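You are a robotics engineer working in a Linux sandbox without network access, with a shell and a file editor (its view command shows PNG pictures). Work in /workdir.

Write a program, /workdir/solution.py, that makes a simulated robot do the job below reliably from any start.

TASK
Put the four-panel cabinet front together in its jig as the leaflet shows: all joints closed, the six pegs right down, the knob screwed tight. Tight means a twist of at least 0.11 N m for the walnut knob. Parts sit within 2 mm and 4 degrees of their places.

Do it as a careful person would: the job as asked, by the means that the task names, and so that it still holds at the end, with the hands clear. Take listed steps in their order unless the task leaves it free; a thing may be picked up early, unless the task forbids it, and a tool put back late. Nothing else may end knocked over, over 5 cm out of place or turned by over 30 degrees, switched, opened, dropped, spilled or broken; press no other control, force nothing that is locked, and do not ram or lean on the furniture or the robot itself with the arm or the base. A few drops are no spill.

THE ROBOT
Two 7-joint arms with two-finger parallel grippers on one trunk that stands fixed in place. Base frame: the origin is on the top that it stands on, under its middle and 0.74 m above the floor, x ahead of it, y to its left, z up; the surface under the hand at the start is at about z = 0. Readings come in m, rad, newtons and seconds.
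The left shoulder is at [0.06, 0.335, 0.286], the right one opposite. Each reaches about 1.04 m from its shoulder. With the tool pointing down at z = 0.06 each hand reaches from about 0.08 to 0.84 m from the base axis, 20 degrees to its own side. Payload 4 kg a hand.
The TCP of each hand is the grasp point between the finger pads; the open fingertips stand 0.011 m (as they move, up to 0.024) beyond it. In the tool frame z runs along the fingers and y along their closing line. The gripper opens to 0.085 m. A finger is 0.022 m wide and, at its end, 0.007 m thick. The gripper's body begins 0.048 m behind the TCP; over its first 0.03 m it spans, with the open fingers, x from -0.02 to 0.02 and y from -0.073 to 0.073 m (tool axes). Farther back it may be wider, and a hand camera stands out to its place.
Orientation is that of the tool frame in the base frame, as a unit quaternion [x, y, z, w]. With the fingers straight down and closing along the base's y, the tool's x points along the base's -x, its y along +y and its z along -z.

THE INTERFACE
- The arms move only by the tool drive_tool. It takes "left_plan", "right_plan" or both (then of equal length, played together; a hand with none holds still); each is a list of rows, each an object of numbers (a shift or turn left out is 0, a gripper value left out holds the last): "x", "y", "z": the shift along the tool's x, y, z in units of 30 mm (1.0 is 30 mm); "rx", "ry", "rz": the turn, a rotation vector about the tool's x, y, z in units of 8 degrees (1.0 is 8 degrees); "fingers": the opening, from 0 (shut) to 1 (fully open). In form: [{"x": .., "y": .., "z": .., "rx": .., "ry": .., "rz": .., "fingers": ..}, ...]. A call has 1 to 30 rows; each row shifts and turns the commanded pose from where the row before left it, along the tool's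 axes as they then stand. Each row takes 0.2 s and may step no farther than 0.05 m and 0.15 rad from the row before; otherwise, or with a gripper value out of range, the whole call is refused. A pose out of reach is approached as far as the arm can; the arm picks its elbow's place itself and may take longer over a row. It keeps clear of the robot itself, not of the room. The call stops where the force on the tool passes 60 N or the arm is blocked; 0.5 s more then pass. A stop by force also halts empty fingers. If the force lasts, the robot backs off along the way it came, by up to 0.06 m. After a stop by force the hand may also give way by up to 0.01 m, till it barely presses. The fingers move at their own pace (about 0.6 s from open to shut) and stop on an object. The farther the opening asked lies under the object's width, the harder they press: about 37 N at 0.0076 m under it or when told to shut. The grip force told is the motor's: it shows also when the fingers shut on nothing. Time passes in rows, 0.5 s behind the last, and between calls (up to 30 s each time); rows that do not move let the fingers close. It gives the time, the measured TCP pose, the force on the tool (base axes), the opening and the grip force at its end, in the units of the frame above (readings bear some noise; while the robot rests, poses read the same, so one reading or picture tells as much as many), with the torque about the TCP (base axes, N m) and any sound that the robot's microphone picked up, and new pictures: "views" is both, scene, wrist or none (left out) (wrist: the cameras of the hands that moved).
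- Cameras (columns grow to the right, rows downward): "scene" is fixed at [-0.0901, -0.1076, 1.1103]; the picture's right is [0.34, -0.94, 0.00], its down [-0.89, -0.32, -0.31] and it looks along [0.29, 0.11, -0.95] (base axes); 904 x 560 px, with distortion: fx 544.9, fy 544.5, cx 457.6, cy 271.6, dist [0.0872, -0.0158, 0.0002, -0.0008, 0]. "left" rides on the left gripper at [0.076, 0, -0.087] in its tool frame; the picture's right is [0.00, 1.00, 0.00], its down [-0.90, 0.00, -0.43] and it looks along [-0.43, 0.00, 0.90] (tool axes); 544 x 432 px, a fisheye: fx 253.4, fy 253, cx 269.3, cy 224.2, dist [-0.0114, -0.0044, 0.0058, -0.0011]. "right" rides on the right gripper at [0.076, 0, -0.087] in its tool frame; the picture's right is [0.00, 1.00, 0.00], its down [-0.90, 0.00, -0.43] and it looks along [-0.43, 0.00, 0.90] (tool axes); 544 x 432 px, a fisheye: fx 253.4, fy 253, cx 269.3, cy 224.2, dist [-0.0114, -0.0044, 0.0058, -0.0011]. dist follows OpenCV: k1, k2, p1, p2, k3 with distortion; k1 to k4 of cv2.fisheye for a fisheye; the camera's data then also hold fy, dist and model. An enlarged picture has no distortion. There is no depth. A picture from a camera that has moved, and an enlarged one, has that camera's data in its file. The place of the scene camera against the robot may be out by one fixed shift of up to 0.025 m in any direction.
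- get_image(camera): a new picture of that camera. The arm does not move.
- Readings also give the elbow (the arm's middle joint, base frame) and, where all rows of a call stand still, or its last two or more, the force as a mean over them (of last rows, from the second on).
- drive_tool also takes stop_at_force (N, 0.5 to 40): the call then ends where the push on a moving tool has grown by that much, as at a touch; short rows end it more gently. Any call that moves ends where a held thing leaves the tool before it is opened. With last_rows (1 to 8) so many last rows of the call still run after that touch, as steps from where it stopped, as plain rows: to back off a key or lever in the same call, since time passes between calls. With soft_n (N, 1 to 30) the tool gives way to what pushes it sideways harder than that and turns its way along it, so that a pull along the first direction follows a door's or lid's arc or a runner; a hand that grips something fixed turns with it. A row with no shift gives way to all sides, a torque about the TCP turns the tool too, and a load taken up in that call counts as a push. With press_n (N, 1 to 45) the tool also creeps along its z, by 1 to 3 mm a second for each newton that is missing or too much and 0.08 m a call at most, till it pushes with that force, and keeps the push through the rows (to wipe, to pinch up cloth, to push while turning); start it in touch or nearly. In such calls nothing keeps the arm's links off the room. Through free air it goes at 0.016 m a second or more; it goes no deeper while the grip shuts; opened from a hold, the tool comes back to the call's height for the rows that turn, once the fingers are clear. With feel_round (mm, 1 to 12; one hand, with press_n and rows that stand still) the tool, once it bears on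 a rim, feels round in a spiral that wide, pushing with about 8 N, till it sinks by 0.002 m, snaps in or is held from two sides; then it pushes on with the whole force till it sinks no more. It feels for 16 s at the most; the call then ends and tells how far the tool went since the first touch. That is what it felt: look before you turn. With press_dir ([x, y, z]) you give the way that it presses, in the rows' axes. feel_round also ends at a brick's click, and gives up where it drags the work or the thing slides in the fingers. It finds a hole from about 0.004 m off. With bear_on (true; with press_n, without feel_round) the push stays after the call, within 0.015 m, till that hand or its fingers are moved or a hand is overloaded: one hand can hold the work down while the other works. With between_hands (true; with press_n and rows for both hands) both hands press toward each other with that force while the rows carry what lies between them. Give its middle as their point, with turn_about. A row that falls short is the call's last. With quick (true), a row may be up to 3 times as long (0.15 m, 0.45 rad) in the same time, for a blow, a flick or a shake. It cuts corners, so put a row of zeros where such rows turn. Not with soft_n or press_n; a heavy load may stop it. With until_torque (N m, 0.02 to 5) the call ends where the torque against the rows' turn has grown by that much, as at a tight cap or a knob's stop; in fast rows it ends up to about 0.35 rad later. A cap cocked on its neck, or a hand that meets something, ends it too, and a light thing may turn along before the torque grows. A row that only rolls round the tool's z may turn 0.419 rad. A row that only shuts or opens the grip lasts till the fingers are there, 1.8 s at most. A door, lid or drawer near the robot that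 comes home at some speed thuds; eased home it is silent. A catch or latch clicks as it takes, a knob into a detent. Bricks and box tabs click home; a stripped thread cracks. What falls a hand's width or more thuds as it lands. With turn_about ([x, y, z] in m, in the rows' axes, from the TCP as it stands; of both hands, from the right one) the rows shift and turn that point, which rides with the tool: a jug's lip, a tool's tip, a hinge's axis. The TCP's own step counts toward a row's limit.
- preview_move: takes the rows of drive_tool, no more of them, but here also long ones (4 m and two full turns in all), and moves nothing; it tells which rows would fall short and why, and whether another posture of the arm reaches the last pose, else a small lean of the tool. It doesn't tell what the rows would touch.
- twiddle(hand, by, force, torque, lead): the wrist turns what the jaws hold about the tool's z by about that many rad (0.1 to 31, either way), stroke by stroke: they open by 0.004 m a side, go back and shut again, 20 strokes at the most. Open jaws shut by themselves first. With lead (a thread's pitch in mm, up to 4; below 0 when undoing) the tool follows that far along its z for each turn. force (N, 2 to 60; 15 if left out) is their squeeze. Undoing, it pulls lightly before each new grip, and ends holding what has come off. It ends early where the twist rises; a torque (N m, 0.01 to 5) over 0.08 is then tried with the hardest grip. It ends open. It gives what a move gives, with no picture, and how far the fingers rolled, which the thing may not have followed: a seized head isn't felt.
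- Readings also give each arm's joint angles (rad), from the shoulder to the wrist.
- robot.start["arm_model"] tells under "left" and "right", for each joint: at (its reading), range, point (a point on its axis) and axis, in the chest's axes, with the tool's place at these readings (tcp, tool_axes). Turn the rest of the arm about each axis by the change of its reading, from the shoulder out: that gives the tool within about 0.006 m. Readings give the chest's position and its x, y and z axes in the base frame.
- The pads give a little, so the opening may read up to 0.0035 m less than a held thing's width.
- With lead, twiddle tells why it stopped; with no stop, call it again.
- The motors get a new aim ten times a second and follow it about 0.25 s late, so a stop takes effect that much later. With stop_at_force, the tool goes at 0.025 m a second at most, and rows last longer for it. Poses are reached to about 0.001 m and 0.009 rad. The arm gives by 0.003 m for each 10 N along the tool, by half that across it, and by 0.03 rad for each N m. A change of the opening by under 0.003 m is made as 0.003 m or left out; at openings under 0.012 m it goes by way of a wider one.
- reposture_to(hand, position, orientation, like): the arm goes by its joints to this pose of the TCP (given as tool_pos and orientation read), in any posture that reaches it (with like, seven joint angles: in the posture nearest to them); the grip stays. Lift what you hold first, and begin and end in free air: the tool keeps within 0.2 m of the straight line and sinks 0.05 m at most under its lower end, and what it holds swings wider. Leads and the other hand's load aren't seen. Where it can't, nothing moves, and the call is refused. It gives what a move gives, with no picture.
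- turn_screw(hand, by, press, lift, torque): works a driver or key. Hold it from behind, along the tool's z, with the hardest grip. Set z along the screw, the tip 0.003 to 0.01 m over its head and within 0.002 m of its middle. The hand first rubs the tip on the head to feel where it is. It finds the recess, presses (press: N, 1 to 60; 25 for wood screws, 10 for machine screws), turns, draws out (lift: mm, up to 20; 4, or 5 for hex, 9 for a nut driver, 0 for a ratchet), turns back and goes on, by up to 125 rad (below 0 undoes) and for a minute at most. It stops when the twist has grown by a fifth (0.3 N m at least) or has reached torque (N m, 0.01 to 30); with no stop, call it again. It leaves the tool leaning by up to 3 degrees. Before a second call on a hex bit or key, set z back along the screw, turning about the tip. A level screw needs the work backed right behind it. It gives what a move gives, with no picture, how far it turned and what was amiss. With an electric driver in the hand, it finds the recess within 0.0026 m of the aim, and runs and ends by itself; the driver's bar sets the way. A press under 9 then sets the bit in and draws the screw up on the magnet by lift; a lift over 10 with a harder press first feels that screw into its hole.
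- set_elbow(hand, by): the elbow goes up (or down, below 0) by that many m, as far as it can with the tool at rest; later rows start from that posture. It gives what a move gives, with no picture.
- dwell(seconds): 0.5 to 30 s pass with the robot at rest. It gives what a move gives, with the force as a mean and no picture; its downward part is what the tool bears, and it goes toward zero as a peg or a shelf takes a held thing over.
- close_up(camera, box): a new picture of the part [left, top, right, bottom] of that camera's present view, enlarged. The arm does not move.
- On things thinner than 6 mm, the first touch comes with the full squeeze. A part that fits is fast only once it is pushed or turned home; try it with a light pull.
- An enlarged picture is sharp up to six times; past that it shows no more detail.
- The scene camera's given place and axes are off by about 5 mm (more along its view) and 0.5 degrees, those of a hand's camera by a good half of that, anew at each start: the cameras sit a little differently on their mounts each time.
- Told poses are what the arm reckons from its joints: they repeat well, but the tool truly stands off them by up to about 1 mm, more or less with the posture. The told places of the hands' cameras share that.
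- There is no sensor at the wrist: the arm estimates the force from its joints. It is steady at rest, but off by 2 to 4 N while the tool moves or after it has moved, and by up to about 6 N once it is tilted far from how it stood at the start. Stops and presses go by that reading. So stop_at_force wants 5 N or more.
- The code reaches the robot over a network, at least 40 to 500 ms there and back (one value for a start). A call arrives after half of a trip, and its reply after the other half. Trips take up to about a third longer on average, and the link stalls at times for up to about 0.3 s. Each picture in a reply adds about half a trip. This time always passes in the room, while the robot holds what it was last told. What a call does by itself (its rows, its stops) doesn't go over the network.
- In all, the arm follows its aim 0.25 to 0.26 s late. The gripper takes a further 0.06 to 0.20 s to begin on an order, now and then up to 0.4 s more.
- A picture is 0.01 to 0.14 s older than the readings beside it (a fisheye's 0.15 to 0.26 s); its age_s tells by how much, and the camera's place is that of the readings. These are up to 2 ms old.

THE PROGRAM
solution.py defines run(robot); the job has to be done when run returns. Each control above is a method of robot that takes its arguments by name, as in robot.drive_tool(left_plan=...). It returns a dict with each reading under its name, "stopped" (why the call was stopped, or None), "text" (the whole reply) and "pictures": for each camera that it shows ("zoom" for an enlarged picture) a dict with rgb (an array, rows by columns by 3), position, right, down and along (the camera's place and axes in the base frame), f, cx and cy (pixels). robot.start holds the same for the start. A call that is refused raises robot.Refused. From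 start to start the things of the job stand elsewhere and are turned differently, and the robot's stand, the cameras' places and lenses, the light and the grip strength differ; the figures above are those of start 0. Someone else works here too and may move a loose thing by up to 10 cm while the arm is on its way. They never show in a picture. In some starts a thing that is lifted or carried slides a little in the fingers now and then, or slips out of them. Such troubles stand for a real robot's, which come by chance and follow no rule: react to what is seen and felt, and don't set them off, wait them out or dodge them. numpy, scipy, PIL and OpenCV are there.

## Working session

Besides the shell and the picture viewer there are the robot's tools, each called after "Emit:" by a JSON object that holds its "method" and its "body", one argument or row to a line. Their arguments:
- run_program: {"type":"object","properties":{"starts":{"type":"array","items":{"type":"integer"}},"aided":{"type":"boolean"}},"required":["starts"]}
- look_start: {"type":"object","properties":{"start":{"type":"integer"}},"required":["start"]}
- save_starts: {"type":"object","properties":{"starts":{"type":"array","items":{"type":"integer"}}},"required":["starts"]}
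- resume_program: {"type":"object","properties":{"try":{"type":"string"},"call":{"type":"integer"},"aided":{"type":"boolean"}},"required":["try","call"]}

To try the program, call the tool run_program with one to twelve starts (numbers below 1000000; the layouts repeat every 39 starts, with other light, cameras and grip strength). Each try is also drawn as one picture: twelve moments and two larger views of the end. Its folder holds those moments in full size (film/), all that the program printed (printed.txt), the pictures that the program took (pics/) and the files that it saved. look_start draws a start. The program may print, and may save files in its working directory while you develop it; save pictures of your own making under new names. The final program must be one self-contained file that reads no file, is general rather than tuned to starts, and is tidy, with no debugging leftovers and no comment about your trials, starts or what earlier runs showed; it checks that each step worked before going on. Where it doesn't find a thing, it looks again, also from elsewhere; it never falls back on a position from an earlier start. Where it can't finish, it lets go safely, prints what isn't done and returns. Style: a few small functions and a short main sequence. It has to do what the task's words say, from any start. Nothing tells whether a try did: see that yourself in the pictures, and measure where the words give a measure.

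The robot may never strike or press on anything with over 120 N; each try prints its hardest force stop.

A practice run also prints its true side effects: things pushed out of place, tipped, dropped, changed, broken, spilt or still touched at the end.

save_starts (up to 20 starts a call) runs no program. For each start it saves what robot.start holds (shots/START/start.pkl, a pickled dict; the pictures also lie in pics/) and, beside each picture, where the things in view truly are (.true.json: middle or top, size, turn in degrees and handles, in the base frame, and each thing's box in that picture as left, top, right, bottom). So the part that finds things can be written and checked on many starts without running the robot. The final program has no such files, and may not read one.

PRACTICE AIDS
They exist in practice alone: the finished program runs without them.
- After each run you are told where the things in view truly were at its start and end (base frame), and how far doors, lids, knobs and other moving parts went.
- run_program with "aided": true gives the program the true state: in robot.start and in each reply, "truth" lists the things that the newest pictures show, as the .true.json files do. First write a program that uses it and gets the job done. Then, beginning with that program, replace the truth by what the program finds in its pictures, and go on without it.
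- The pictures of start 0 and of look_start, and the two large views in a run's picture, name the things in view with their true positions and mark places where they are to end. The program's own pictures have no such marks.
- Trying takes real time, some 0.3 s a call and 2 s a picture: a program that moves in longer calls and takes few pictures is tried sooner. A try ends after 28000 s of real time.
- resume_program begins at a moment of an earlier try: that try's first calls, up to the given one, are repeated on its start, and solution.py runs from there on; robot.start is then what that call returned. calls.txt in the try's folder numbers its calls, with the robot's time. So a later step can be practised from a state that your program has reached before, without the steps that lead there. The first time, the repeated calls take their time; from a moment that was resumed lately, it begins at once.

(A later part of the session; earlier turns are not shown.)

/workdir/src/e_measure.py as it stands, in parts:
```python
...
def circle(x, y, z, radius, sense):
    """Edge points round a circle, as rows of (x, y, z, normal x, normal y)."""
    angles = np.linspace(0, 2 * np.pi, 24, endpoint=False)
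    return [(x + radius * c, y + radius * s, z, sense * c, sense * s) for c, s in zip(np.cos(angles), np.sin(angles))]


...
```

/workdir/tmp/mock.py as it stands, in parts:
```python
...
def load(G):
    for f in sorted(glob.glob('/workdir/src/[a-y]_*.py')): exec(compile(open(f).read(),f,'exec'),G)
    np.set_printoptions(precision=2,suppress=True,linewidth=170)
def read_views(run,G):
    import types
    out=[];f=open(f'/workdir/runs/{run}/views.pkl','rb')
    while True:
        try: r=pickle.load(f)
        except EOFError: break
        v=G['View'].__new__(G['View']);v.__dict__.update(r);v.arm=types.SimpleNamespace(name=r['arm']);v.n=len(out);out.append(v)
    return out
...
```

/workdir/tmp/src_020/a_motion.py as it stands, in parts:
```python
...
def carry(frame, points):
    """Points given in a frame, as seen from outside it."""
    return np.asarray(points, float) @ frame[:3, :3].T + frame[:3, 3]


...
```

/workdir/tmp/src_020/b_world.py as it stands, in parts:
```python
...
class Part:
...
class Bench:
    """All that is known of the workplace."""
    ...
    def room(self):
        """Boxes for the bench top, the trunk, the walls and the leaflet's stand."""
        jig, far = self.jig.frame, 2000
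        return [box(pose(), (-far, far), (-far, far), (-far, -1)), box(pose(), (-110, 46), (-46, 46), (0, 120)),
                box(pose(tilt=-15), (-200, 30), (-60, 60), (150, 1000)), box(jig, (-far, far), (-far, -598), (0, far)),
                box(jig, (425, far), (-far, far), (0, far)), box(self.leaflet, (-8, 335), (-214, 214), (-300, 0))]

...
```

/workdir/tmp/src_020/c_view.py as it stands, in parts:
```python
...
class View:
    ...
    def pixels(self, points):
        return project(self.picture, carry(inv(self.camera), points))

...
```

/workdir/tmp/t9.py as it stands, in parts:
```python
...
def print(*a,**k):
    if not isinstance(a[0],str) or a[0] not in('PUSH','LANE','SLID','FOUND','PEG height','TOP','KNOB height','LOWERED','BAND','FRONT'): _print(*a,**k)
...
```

View /workdir/tmp/a.jpg

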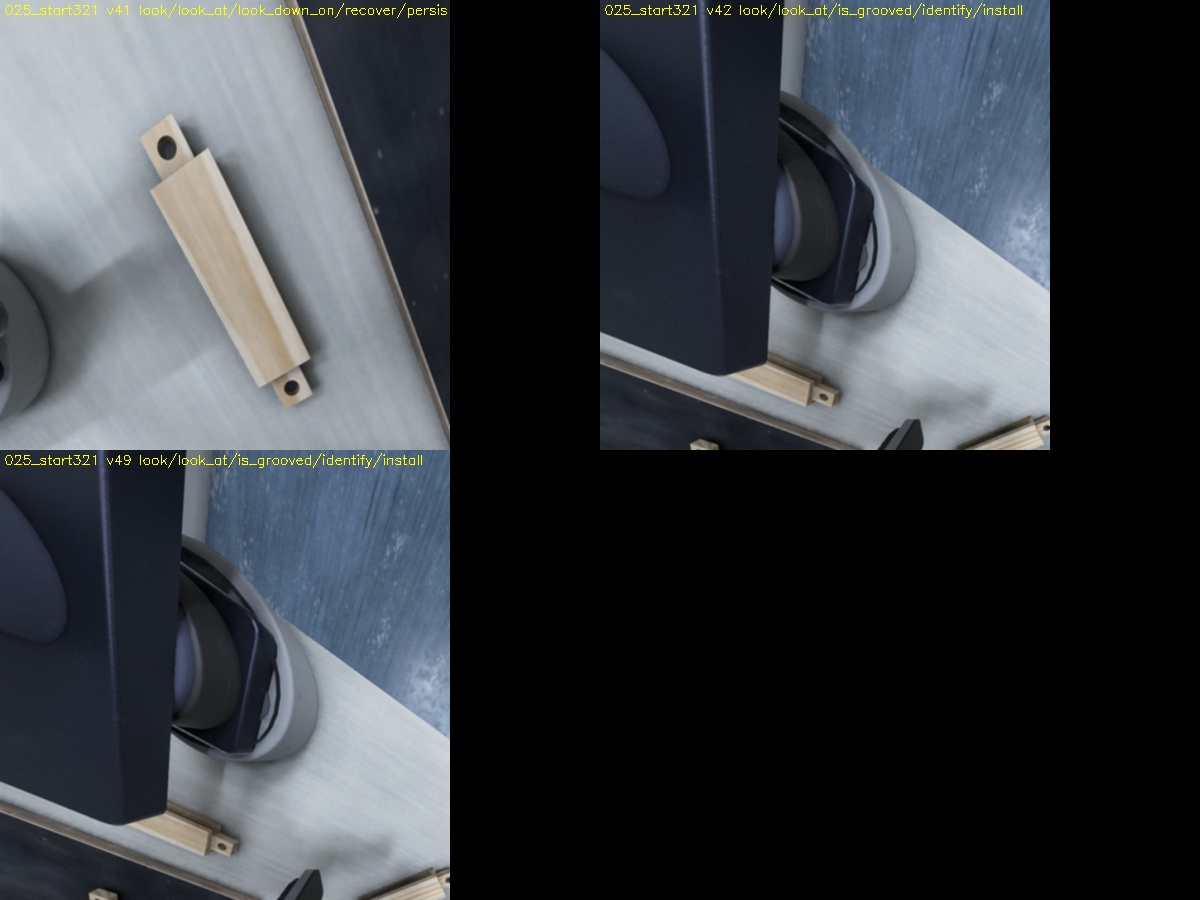

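```bash
cd /workdir; cat > tmp/t49.py <<'E'
import sys;sys.path.insert(0,'tmp');from mock import *
load(globals())
def wire(v,boxes):
    im=v.picture['rgb'][...,::-1].copy();s=600/im.shape[1];im=cv2.resize(np.clip(im*1.7,0,255).astype(np.uint8),None,fx=s,fy=s)
    for (f,h),col in zip(boxes,[(0,255,0),(0,0,255),(0,255,255)]):
        for a in range(3):
            for sg in itertools.product((-1,1),repeat=2):
                P=np.zeros((200,3));P[:,a]=np.linspace(-1,1,200);P[:,[i for i in range(3) if i!=a]]=sg
                W=carry(f,P*h);c=carry(inv(v.camera),W);px=v.pixels(W)[c[:,2]>.1*norm(c,axis=1)]*s
                for p in px:
                    if np.abs(p).max()<2000: cv2.circle(im,tuple(p.astype(int)),1,col,-1)
    o=np.zeros((600,600,3),np.uint8);o[:min(600,im.shape[0])]=im[:600];return o
V=read_views('025_start321',globals());b=Bench(None,[],Part('jig',V[42].jig),V[42].leaflet,[])
B=b.room()[1:3]
if len(sys.argv)>1: B=eval(sys.argv[1])
c=[v for v in V if v.picture.get('model')=='fisheye' and carry(inv(v.camera),[0,0,150])[2]>.6*norm(carry(inv(v.camera),[0,0,150]))]
print([(v.n,v.camera[:3,3].round()) for v in c][:12])
cv2.imwrite('tmp/a.jpg',np.hstack([wire(v,B) for v in [V[42]]+c[:1]+c[3:4]]))
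E
python3 tmp/t49.py
```

```text
[(4, array([ 289., -156.,  370.])), (12, array([600., 261., 370.])), (13, array([349., 262., 371.])), (14, array([290., -39., 370.])), (40, array([150., -61., 335.])), (43, array([150., -59., 334.])), (47, array([150., -62., 335.])), (50, array([149., -62., 335.])), (54, array([148., -63., 335.])), (57, array([149., -61., 335.])), (61, array([149., -61., 336.])), (64, array([150., -61., 335.]))]
```

View /workdir/tmp/a.jpg

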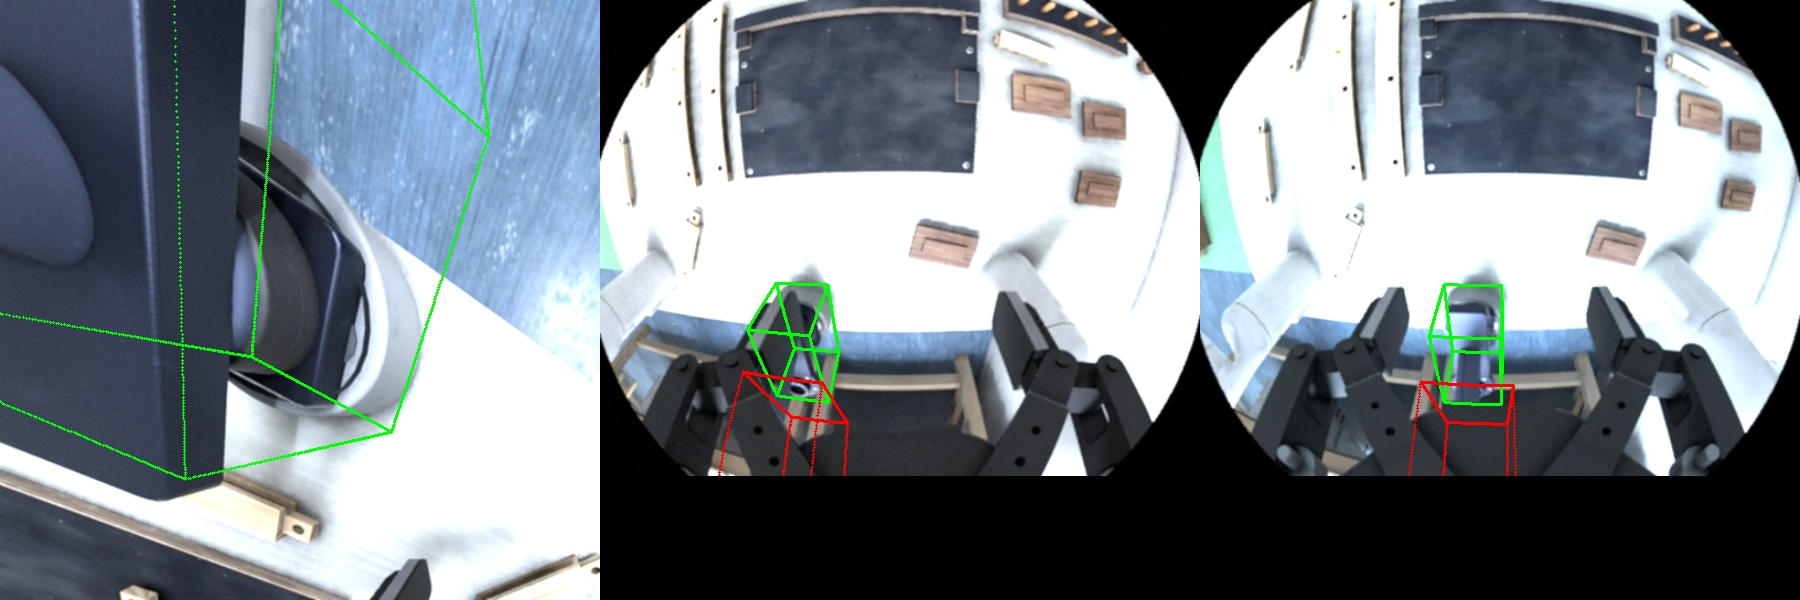

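```bash
cd /workdir && ls && wc -l src/*.py && cat mk.sh
```

```text
__pycache__
dev_log.py
dev_r.py
dev_x.py
mk.sh
pics
runs
shots
solution.py
src
start0
tmp
  262 src/a_motion.py
  189 src/b_world.py
  113 src/c_view.py
  160 src/d_find.py
  196 src/e_measure.py
  273 src/f_handle.py
  175 src/f_recover.py
  189 src/g_assemble.py
  101 src/h_fasten.py
   71 src/z_main.py
 1729 total
#!/bin/bash
# mk.sh [dev files...]; with none, the final program
cd /workdir
if [ $# = 0 ]; then cat src/*.py | grep -v '  # dev$' > solution.py; else cat src/*.py "$@" > solution.py; fi
python3 -m py_compile solution.py && wc -l solution.py; date
```

```bash
cd /workdir && cat src/a_motion.py src/b_world.py src/c_view.py
```

```text
"""Puts the four-panel cabinet front together in its jig.

Lengths are in millimetres, turns of poses in degrees, joint angles in radians, poses are 4 x 4 matrices.
A part's frame lies on its underside, with x along it and y towards its grooved side.
The jig's frame lies on the bench amid its four screws, with x towards the fence.
"""
import contextlib
import functools
import itertools
from dataclasses import dataclass, field

import cv2
import numpy as np
from numpy.linalg import inv, norm
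from scipy.optimize import least_squares
from scipy.spatial.transform import Rotation


class Trouble(Exception):
    """A step could not be done, or did not come out right."""


class NoWay(Trouble):
    """An arm has no clear way to a pose that it could work in."""


class Lost(Trouble):
    """A part is not where it was thought to be."""

    def __init__(self, part, sign):
        super().__init__(f'the {part.name or part.kind} {sign}')
        self.part = part


# ---------------------------------------------------------------- geometry

def pose(x=0., y=0., z=0., yaw=0., tilt=0.):
    """A frame at x, y, z, turned about the vertical and then tilted about its own y axis."""
    a, b = np.radians([yaw, tilt])
    ca, sa, cb, sb = np.cos(a), np.sin(a), np.cos(b), np.sin(b)
    return np.array([[ca * cb, -sa, ca * sb, x], [sa * cb, ca, sa * sb, y], [-sb, 0, cb, z], [0, 0, 0, 1]])


def rigid(shift, turn):
    """A pose from a shift and a rotation vector."""
    frame = pose(*shift)
    frame[:3, :3] = cv2.Rodrigues(np.array(turn, float))[0]
    return frame


def between(a, b):
    """The shift and the rotation vector that lead from pose a to pose b, in a's axes."""
    return (b[:3, 3] - a[:3, 3]) @ a[:3, :3], cv2.Rodrigues(a[:3, :3].T @ b[:3, :3])[0].ravel()


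def carry(frame, points):
    """Points given in a frame, as seen from outside it."""
    return np.asarray(points, float) @ frame[:3, :3].T + frame[:3, 3]


def yaw_of(frame):
    return np.degrees(np.arctan2(-frame[0, 1], frame[1, 1]))


def wrapped(angle, period=360.):
    return (angle + period / 2) % period - period / 2


def straight(start, *stations, step=40.):
    """Poses, one for each row of a move, along straight lines from start through the stations."""
    poses = []
    for a, b in zip((start,) + stations, stations):
        shift, turn = between(a, b)
        count = int(max(norm(shift) / step, norm(turn) / 0.13)) + 1
        poses += [a @ rigid(shift * i / count, turn * i / count) for i in range(1, count + 1)]
    return poses


def box(frame, x, y, z):
    """A box as (middle frame, half sizes), from its spans in a frame."""
    spans = np.array([x, y, z], float)
    return frame @ pose(*spans.mean(1)), np.ptp(spans, axis=1) / 2


def box_gaps(balls, boxes):
    """The gap between each ball (x, y, z, radius) and the box nearest to it."""
    frames, halves = (np.array(column) for column in zip(*boxes))
    local = np.abs((balls[None, :, :3] - frames[:, None, :3, 3]) @ frames[:, :3, :3])
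    return norm(np.maximum(local - halves[:, None], 0), axis=2).min(0) - balls[:, 3]


def ball_gap(a, b):
    """The least gap between two sets of balls."""
    a, b = a[..., :, None, :], b[..., None, :, :]
    return (norm(a[..., :3] - b[..., :3], axis=-1) - a[..., 3] - b[..., 3]).min()


# ---------------------------------------------------------------- one arm

def finger_reach(opening):
    """How far the fingertips stand beyond the TCP; the fingers swing on links of 57 mm."""
    return np.sqrt(57 ** 2 - ((opening - 13) / 2) ** 2) - 33


def hand_balls(opening):
    """Balls that cover fingers, gripper, cameras and wrist, in the tool frame."""
    tip, y = finger_reach(opening), opening / 2
    finger = [(x * (11 - r), y + r, tip - back, r) for x in (-1, 0, 1) for back, r in ((4, 4), (12, 5.5), (20, 6))]
    finger += [(0, y + 7, tip - 36, 12), (0, y + 10, tip - 52, 17), (0, 30 + y / 2, -63, 23)]
    palm = [(0, 0, -72, 28), (78, 0, -105, 28), (52, -25, -168, 32), (52, 25, -168, 32)]
    wrist = [(0, 0, -back, 43) for back in (110, 160, 210, 260)]
    return np.array(finger + [(x, -y, z, r) for x, y, z, r in finger] + palm + wrist, float)


class Arm:
    """One arm's kinematics, its commanded pose and its latest readings."""

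    MARGINS = np.array([.15, .15, .15, .115, .15, .13, .15])
    LINK_BALLS = [(1, 0, 60), (1, 80, 52), (2, 170, 48), (2, 260, 48), (2, 340, 50), (3, 420, 60),
                  (3, 500, 48), (4, 580, 44), (4, 660, 44), (5, 735, 52)]

    def __init__(self, robot, name):
        self.robot, self.name, self.side = robot, name, 1 if name == 'left' else -1
        model = robot.start['arm_model'][name]
        chest = pose(*np.multiply(robot.start['chest position'], 1000))
        chest[:3, :3] = np.transpose(robot.start['chest axes'])
        tool = pose(*np.multiply(model['tcp'], 1000))
        tool[:3, :3] = Rotation.from_matrix(np.transpose(model['tool_axes'])).as_matrix()
        self.set_axes(model['axis'] @ chest[:3, :3].T, carry(chest, np.multiply(model['point'], 1000)))
        upright = self.frames(-np.array(model['at']))
        self.set_axes(*self.moved_axes(upright))
        self.tool_upright = upright[-1] @ chest @ tool
        self.limits = np.array(model['range']) + self.MARGINS[:, None] * [1, -1]
        self.shoulder = np.r_[self.points[0, :2], self.points[1, 2]]
        self.column = np.array([(*self.shoulder[:2], z, 48) for z in np.arange(0, 260, 30)])
        self.read(robot.start)
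        self.aim, self.load, self.mount = self.measured, [], MOUNT
        self.jig, self.tint, self.mishaps = None, 0., []

    def set_axes(self, axes, points):
        self.axes, self.points = axes / norm(axes, axis=1, keepdims=True), points
        self.twists = np.zeros((7, 4, 4))
        self.twists[:, :3, :3] = np.cross(np.eye(3), self.axes[:, None])
        self.twists[:, :3, 3] = np.cross(points, self.axes)

    def moved_axes(self, frames):
        turns = frames[:, :3, :3]
        return (turns @ self.axes[..., None])[..., 0], (turns @ self.points[..., None])[..., 0] + frames[:, :3, 3]

    def frames(self, joints):
        """How far each link has moved from where it is when the arm stands upright."""
        q = joints[:, None, None]
        steps = np.eye(4) + np.sin(q) * self.twists + (1 - np.cos(q)) * (self.twists @ self.twists)
        return np.array(list(itertools.accumulate(steps, np.matmul)))

    def tool(self, joints):
        return self.frames(joints)[-1] @ self.tool_upright

    def balls(self, joints, opening=85., load=()):
        """Balls round the links, then round the hand and a load."""
        frames = self.frames(joints)
        links = [(*carry(frames[i], self.shoulder + [0, 0, up]), r) for i, up, r in self.LINK_BALLS]
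        hand = np.vstack([hand_balls(opening), *load])
        return np.vstack([links, np.c_[carry(frames[-1] @ self.tool_upright, hand[:, :3]), hand[:, 3]]])

    def solve(self, joints, target):
        """The posture that the least joint motion leads to at the target, or None."""
        for _ in range(8):
            frames = self.frames(joints)
            tool = frames[-1] @ self.tool_upright
            shift, turn = between(tool, target)
            if norm(shift) < .5 and norm(turn) < .003:
                inside = np.all((self.limits[:, 0] < joints) & (joints < self.limits[:, 1]))
                return joints if inside else None
            axes, points = self.moved_axes(frames)
            jacobian = np.c_[np.cross(axes, tool[:3, 3] - points) / 1000, axes]
            error = np.r_[tool[:3, :3] @ shift / 1000, tool[:3, :3] @ turn]
            joints = joints + jacobian @ np.linalg.solve(jacobian.T @ jacobian + 1e-5 * np.eye(6), error)
        return None

    def follow(self, joints, poses):
        """The postures that drive_tool goes through along the poses, or None if it cannot."""
        path = [joints]
        for target in poses:
            path.append(self.solve(path[-1], target))
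            if path[-1] is None or np.abs(path[-1] - path[-2]).max() > .45:
                return None
        return path

    def postures(self, target):
        """Postures that reach the target, the one with the highest elbow first."""
        upper, fore, hand = np.diff([*self.points[[1, 3, 5], 2], self.tool_upright[2, 3]])
        line = carry(target, [0, 0, -hand]) - self.shoulder
        bend = (line @ line - upper ** 2 - fore ** 2) / (2 * upper * fore)
        if not np.cos(self.limits[3, 1]) < bend < .97:
            return
        bend, sense = np.arccos(bend), np.sign(self.axes[:, 2])
        for swivel in (0, .5, -.5, 1., -1.):
            x, y, z = fore * np.sin(bend) * np.cos(swivel), fore * np.sin(bend) * np.sin(swivel), upper + fore * np.cos(bend)
            out = np.sqrt(max(line[:2] @ line[:2] - y * y, 1))
            joints = np.array([np.arctan2(line[1], line[0]) - np.arctan2(y, out),
                               np.arctan2(out, line[2]) - np.arctan2(x, z), swivel, bend, 0, 0, 0])
            joints[[0, 2]] *= sense[[0, 2]]
            rest = self.frames(joints)[3, :3, :3].T @ target[:3, :3] @ self.tool_upright[:3, :3].T
            roll = wrapped(np.arctan2(rest[1, 2], rest[0, 2]), np.pi)
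            rest = pose(yaw=-np.degrees(roll))[:3, :3] @ rest
            joints[4:] = roll * sense[4], np.arctan2(rest[0, 2], rest[2, 2]), np.arctan2(rest[1, 0], rest[1, 1]) * sense[6]
            joints = self.solve(joints, target)
            if joints is not None:
                yield joints

    def read(self, reply):
        self.reply = reply
        self.joints = np.array(reply[self.name + '_joint angles'])
        self.opening = 1000 * reply[self.name + '_width']
        self.force = np.array(reply[self.name + '_force'])
        self.measured = pose(*np.multiply(reply[self.name + '_tool_pos'], 1000))
        self.measured[:3, :3] = Rotation.from_quat(reply[self.name + '_orientation']).as_matrix()

    def order(self, control, **arguments):
        """Gives the robot an order and takes in its readings. True if nothing stopped the arm."""
        try:
            self.read(getattr(self.robot, control)(**arguments))
        except self.robot.Refused as refusal:
            raise Trouble(f'the {self.name} arm refused an order: {refusal}')
        if self.reply['stopped']:
            self.aim = self.measured
        return not self.reply['stopped']

    def drive(self, poses, *openings, **options):
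        """Plays the poses as rows, the first of them with the openings. True if nothing stopped the arm."""
        steps = [between(a, b) for a, b in zip([self.aim] + poses, poses)]
        rows = [dict(zip(('x', 'y', 'z', 'rx', 'ry', 'rz'), np.r_[shift / 30, np.degrees(turn) / 8].tolist())) for shift, turn in steps]
        for row, opening in zip(rows, openings):
            row['fingers'] = float(np.clip(opening / 85, 0, 1))
        if not all(self.order('drive_tool', **{self.name + '_plan': rows[i:i + 30]}, **options) for i in range(0, len(rows), 30)):
            return False
        # Rows are steps, so errors of the aim add up; where the hand ends in free air, its reading corrects them.
        shift, turn = between(poses[-1], self.measured)
        share = 0 if options else 1 if norm(shift) > 1.5 or norm(turn) > .012 else .4
        self.aim = poses[-1] @ rigid(share * shift, share * turn)
        return True

    def set_fingers(self, opening):
        self.order('drive_tool', **{self.name + '_plan': [{'fingers': float(opening / 85)}]})

    def feel(self, *stations, force=12, step=5.):
        """Goes slowly through the stations; False if something pushed back harder than the force before the end."""
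        return self.drive(straight(self.aim, *stations, step=step), stop_at_force=force)

    def reposture(self, joints, splits=2):
        """Goes by the joints into a posture, in halves if the robot finds no way at one go."""
        target = self.tool(joints)
        try:
            arrived = self.order('reposture_to', hand=self.name, position=(target[:3, 3] / 1000).tolist(), like=joints.tolist(),
                                 orientation=Rotation.from_matrix(target[:3, :3]).as_quat().tolist())
        except Trouble:
            if not splits:
                raise
            return self.reposture((self.joints + joints) / 2, splits - 1) and self.reposture(joints, splits - 1)
        self.aim = self.measured
        return arrived


# ---------------------------------------------------------------- the things and the room

BOARD, PEG_FOOT = 12., 14.
SHAPES = {
    'stile': [((-138, 138), (-16, 16), (0, 20))],
    'rail': [((-53, 53), (-16, 16), (0, 20)), ((-73, 73), (-9, 9), (6, 14))],
    'muntin': [((-40.8, 40.8), (-11, 11), (0, 20)), ((-46.5, 46.5), (-5, 5), (6, 14))],
    'panel': [((-46.3, 46.3), (-26.25, 26.25), (6.3, 14)), ((-30.5, 30.5), (-11, 11), (0, 19))],
    'knob': [((-14, 14), (-14, 14), (0, 29.5))],
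    'fallen knob': [((0, 14), (-14, 14), (0, 28)), ((-15, 0), (-8.5, 8.5), (0, 22))],
    'peg': [((-4, 4), (-4, 4), (0, 42))],
    'fallen peg': [((-21, 21), (-4, 4), (0, 6))],
    'rack': [((-104.5, 104.5), (-20, 20), (0, 24))],
    'jig': [((-86.5, 147), (-157.5, 157.5), (0, BOARD)), ((126, 147), (-157.5, 157.5), (0, 29)),
            ((101, 126), (138.5, 157.5), (0, 22)), ((101, 126), (-157.5, -138.5), (0, 22)),
            ((6, 47.5), (130.4, 162), (0, 22)), ((6, 47.5), (-162, -130.4), (0, 22))],
}
SHAPES.update({'fallen ' + kind: [(x, np.subtract(z, 10), np.add(y, SHAPES[kind][0][1][1])) for x, y, z in SHAPES[kind]]
               for kind in ('stile', 'rail', 'muntin')})
HOLES = {'stile': [(-114, 5, 20), (0, 5, 20), (114, 5, 20)], 'rail': [(-64, 0, 14), (64, 0, 14)]}
ROUND = ('knob', 'peg')
TILTS = (0, 12, -12, 25, -25, 40, -40, 52, -52)
STUD = (-57, -3, 20)
MEETINGS = {90: (250, 0, 115), 180: (250, 0, 145)}
SCREWS = np.array([(x, y, 12.7) for x in (-76.4, 76.4) for y in (-146.8, 146.8)])
DOWN = pose(tilt=180)
OVERHEAD = [box(pose(), (-2000, 2000), (-2000, 2000), (0, 56))]


@dataclass(eq=False)
class Part:
    kind: str
    frame: np.ndarray = None
    name: str = ''
    seat: object = None  # the seat in whose lane it was set down
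    fitted: bool = False
    doubts: int = 0  # how often it was missed since it was last in the fingers

    def boxes(self):
        stud = [box(self.frame @ pose(*STUD), (-3, 3), (-3, 3), (0, 8))] if self.name == 'knob stile' else []
        return [box(self.frame, *spans) for spans in SHAPES[self.kind]] + stud

    def corners(self):
        spans = zip(np.min(SHAPES[self.kind], (0, 2)), np.max(SHAPES[self.kind], (0, 2)))
        return carry(self.frame, list(itertools.product(*spans)))


@dataclass
class Bench:
    """All that is known of the workplace."""
    robot: object
    arms: list
    jig: Part = None
    leaflet: np.ndarray = None
    parts: list = field(default_factory=list)

    def other(self, arm):
        return self.arms[arm is self.arms[0]]

    def named(self, name):
        return next(part for part in self.parts if name in (part.name, part.kind))

    def loose(self, *names):
        return [part for part in self.parts if not part.fitted and (part.name in names or part.kind in names)]

    def room(self):
        """Boxes for the bench top, the trunk, the walls and the leaflet's stand."""
        jig, far = self.jig.frame, 2000
        return [box(pose(), (-far, far), (-far, far), (-far, -1)), box(pose(), (-110, 46), (-46, 46), (0, 120)),
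                box(pose(tilt=-15), (-200, 30), (-60, 60), (150, 1000)), box(jig, (-far, far), (-far, -598), (0, far)),
                box(jig, (425, far), (-far, far), (0, far)), box(self.leaflet, (-8, 335), (-214, 214), (-300, 0))]

    def things(self, but=None):
        return [b for part in [self.jig] + self.parts if part is not but and part.frame is not None for b in part.boxes()]


# ---------------------------------------------------------------- moving through free air

def rest_pose(bench, arm):
    """High up at the arm's own side, out of the other arm's way."""
    y = 560 if arm.side > 0 else min(bench.jig.frame[1, 3] - 420, -320)
    return pose(380, y, 400, 180 + np.degrees(np.arctan2(y - arm.shoulder[1], 320)), 25) @ DOWN


def parked(bench, arm):
    return norm(between(arm.aim, rest_pose(bench, arm))[0]) < 30


def making_way(bench, arm):
    """Balls round an arm as it stands while the other one works, larger ones if its posture there is still open."""
    if parked(bench, arm):
        return arm.balls(arm.joints)
    return arm.balls(next(arm.postures(rest_pose(bench, arm)))) + [0, 0, 0, 40]


def clearances(bench, arm, path, opening, boxes, neighbour, load=()):
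    """The room to spare, in all postures of a path, to the boxes, the other arm, the arm itself and the arms' columns."""
    balls = np.array([arm.balls(joints, opening, load) for joints in path])
    flat, hand = balls.reshape(-1, 4), balls[:, len(arm.LINK_BALLS):]
    guarded = hand + [0, 0, 0, 18] * (hand[..., 3:] > 10)
    return np.array([np.min(box_gaps(flat, bench.room() + boxes) - flat[:, 3] / 4), ball_gap(flat, neighbour) - 20,
                     ball_gap(hand, balls[:, :4]) - 8, ball_gap(flat, bench.other(arm).column) - 8,
                     ball_gap(guarded, np.vstack([arm.column for arm in bench.arms])) - 8])


def joint_line(a, b):
    return list(np.linspace(a, b, int(np.abs(b - a).max() / .04) + 2))


def thinned(start, poses):
    """As few of the poses as rows of allowed length need."""
    kept = [start]
    for this, ahead in zip(poses, poses[1:]):
        shift, turn = between(kept[-1], ahead)
        if norm(shift) > 48 or norm(turn) > .145:
            kept.append(this)
    return kept[1:] + poses[-1:]


def ways(arm, start, goal):
    """Ways between two postures, each as the postures to go through, the most direct first."""
    yield [start, goal]
    yield [start, *(next(arm.postures(pose(z=90) @ arm.tool(q)), q) for q in (start, goal)), goal]
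    for swing in np.random.default_rng(0).normal(size=(60, 7)) * np.linspace(.15, .6, 60)[:, None]:
        yield [start, np.clip((start + goal) / 2 + swing - [0, .2, 0, .1, 0, 0, 0], *arm.limits.T), goal]


def workable(bench, arm, joints, work, opening, boxes, neighbour):
    """Whether the arm, from this posture, can go straight through the poses of the work."""
    path = arm.follow(joints, straight(arm.tool(joints), *work, step=15))
    return (path is not None and clearances(bench, arm, path[:1], 85, OVERHEAD, neighbour).min() > 0
            and clearances(bench, arm, path, opening, boxes, neighbour).min() > 0)


def reachable(bench, arm, target, work=(), opening=85., boxes=OVERHEAD):
    neighbour = making_way(bench, bench.other(arm))
    return any(workable(bench, arm, joints, work, opening, boxes, neighbour) for joints in arm.postures(target))


def move(bench, arm, target, work=(), opening=85., boxes=OVERHEAD):
    """Takes the hand to the target, into a posture from which the work can follow with that opening among the boxes."""
    other = bench.other(arm)
    neighbour, laden = (other.balls(other.joints, other.opening, load) for load in ((), other.load))
    width = arm.opening if arm.load else 85
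    least = np.clip(clearances(bench, arm, [arm.joints], width, OVERHEAD, laden, arm.load) - 2, [-4, -15, -8, -8, -15], 0)

    def clear(path):
        return np.all(clearances(bench, arm, path, width, OVERHEAD, laden, arm.load) > least)

    if np.abs(arm.aim - target).max() < 4 and norm(between(arm.aim, target)[1]) < .03 and workable(bench, arm, arm.joints, work, opening, boxes, neighbour):
        return
    for goal in arm.postures(target):
        if not workable(bench, arm, goal, work, opening, boxes, neighbour):
            continue
        for way in ways(arm, arm.joints, goal):
            line = [joints for a, b in zip(way, way[1:]) for joints in joint_line(a, b)[1:]]
            if not clear(line[::-2]):
                continue
            poses = thinned(arm.aim, [arm.tool(joints) for joints in line] + [target])
            path, fingers = arm.follow(arm.joints, poses), [] if arm.load else [85]
            if path and abs(path[-1][2] - goal[2]) < 1 and clear(path[1:]) and workable(bench, arm, path[-1], work, opening, boxes, neighbour):
                arrived = arm.drive(poses, *fingers)
            else:
                arrived = all(arm.reposture(joints) for joints in way[1:]) and arm.drive([target], *fingers)
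            if not arrived:
                raise Trouble(f'the {arm.name} arm was stopped on its way: {arm.reply["stopped"]}')
            return
    raise NoWay(f'the {arm.name} arm has no clear way')


def park(bench, arm):
    if not parked(bench, arm):
        move(bench, arm, rest_pose(bench, arm))


def travel(bench, arm, target, *demands):
    """Like move, with the other arm making way first."""
    park(bench, bench.other(arm))
    move(bench, arm, target, *demands)


def awkwardness(bench, arm, tool):
    """A measure of how ill a pose suits an arm: far off, with a twisted wrist, only after a change of arms, or failed before."""
    out = tool[:2, 3] - arm.shoulder[:2]
    twist = wrapped(yaw_of(tool) - 180 - np.degrees(np.arctan2(out[1], out[0])))
    failures = sum(np.all(np.abs(tool - failed) < [.1, .1, .1, 10]) for failed in arm.mishaps)
    return max(norm(out) - 450, 0) / 120 + (twist / 130) ** 2 + .7 * parked(bench, arm) + 100 * failures


# ---------------------------------------------------------------- pictures

MOUNT = pose(76.2, 0, -87, tilt=-25.47) @ pose(yaw=90)


def grid(frame, x, y, z, step):
    """Points of a flat patch in a frame; rows run along its x and columns along its y."""
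    xs, ys = (np.arange(low, high + step / 2, step) for low, high in (x, y))
    return carry(frame, np.stack(np.broadcast_arrays(xs[:, None], ys, float(z)), axis=-1))


def around(points, margin):
    """The corners of a level square round each of the points."""
    return np.reshape(points, (-1, 1, 3)) + grid(pose(), (-margin, margin), (-margin, margin), 0, 2 * margin).reshape(-1, 3)


def project(lens, points):
    """The pixels of points given in the camera's frame."""
    off_axis = np.maximum(norm(points[..., :2], axis=-1, keepdims=True), 1e-9)
    angle = np.arctan2(off_axis, points[..., 2:])
    if lens.get('model') == 'fisheye':
        radius = angle * np.polyval([*lens['dist'][::-1], 1], angle ** 2)
    else:
        radius = np.tan(np.minimum(angle, 1.5))
    return points[..., :2] / off_axis * radius * [lens['f'], lens.get('fy', lens['f'])] + [lens['cx'], lens['cy']]


def crossed(eye, points, boxes):
    """Which of the sight lines from the eye to the points pass through one of the boxes."""
    hit = np.zeros(points.shape[:-1], bool)
    for frame, half in boxes:
        start = carry(inv(frame), eye)
        rays = carry(inv(frame), points) - start + 1e-9
        near, far = (-half * np.sign(rays) - start) / rays, (half * np.sign(rays) - start) / rays
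        hit |= np.maximum(near.max(-1), 0) < np.minimum(far.min(-1), 1)
    return hit


def in_sight(tool, points, opening, blockers):
    """Which points the camera of a hand at this pose sees, past its own fingers and the blocking balls."""
    rays = carry(inv(tool), points) - MOUNT[:3, 3]
    ranges = norm(rays, axis=-1, keepdims=True)
    _, down, along = np.moveaxis(rays / ranges @ MOUNT[:3, :3], -1, 0)
    seen = (along > .48) & (down > -.73)
    for x, last, inner in ((14, finger_reach(opening) + 3, 3), (-12, finger_reach(opening) + 3, 3), (20, -10, 22), (20, -31, 50)):
        share = (x - MOUNT[0, 3]) / np.minimum(rays[..., 0], -1e-6)
        y, z = np.abs(rays[..., 1] * share) - opening / 2, MOUNT[2, 3] + rays[..., 2] * share
        seen &= ~((share < 1) & (z < last) & (y > -inner) & (y < 26 - z / 2))
    middles = carry(inv(tool), blockers[:, :3]) - MOUNT[:3, 3]
    along = rays / ranges @ middles.T
    near = np.sum(middles ** 2, axis=1) - along ** 2 < (blockers[:, 3] + 4) ** 2
    return seen & ~np.any(near & (along > 0) & (along < ranges), axis=-1)


class View:
    """A hand camera's picture with the pose that it was taken from."""

    def __init__(self, bench, arm, picture):
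        other = bench.other(arm)
        balls = np.vstack([arm.column, arm.balls(arm.joints)[:6], other.column, other.balls(other.joints)])
        self.arm, self.picture, self.opening, self.blockers = arm, picture, arm.opening, balls[balls[:, 3] > 10]
        self.tool, self.camera = arm.measured, arm.measured @ arm.mount

    def pixels(self, points):
        return project(self.picture, carry(inv(self.camera), points))

    def rgb(self, points):
        """Red, green and blue at a two-dimensional array of points."""
        image, pixels = self.picture['rgb'].astype(np.float32), self.pixels(points).astype(np.float32)
        return np.moveaxis(cv2.remap(image, pixels, None, cv2.INTER_LINEAR) if points.size else points, -1, 0)

    def colours(self, points):
        """Brightness, warmth and greenness, on a logarithmic scale so that shade leaves the last two alone."""
        red, green, blue = np.log(self.rgb(points) + 6)
        return np.array([(red + green + blue) / 3, red - blue, green - (red + blue) / 2])

    def sees(self, points):
        pixels = self.pixels(points)
        inside = np.all((pixels > 1) & (pixels < np.array(self.picture['rgb'].shape[1::-1]) - 2), axis=-1)
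        return inside & in_sight(self.tool, points, self.opening, self.blockers)


def look(bench, arm, points=None, margin=16.):
    """A new picture: enlarged to the points and a margin round them, or without either the whole view."""
    if points is None or margin is None:
        return View(bench, arm, bench.robot.get_image(camera=arm.name)['pictures'][arm.name])
    lens = bench.robot.start['pictures'][arm.name]
    pixels = project(lens, carry(inv(arm.measured @ arm.mount), around(points, margin))).reshape(-1, 2)
    size = np.array(lens['rgb'].shape[1::-1])
    low = np.clip(pixels.min(0), 0, size - 40).astype(int)
    high = np.clip(pixels.max(0), low + 40, size).astype(int)
    return View(bench, arm, bench.robot.close_up(camera=arm.name, box=[*low.tolist(), *high.tolist()])['pictures']['zoom'])


def camera_at(eye, yaw, tilt=0.):
    """The tool pose that puts the hand's camera at the place eye."""
    return pose(*eye, yaw, tilt) @ DOWN @ pose(*-MOUNT[:3, 3])


def look_at(bench, points, eyes, margin=16.):
    """A picture of the points from the first of the places eyes that a camera can get to and see them from, or None."""
    blockers = np.vstack([arm.column for arm in bench.arms])
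    for eye in eyes:
        open_view = ~crossed(np.array(eye), points + [0, 0, 25], bench.room()[1:])
        choices = [(arm, camera_at(eye, yaw)) for arm in bench.arms for yaw in range(0, 360, 30)]
        for arm, tool in sorted(choices, key=lambda choice: awkwardness(bench, *choice)):
            if np.mean(open_view & in_sight(tool, points, 85, blockers)) > .8 and reachable(bench, arm, tool):
                with contextlib.suppress(NoWay):
                    travel(bench, arm, tool)
                    return look(bench, arm, points, margin)
    return None
```

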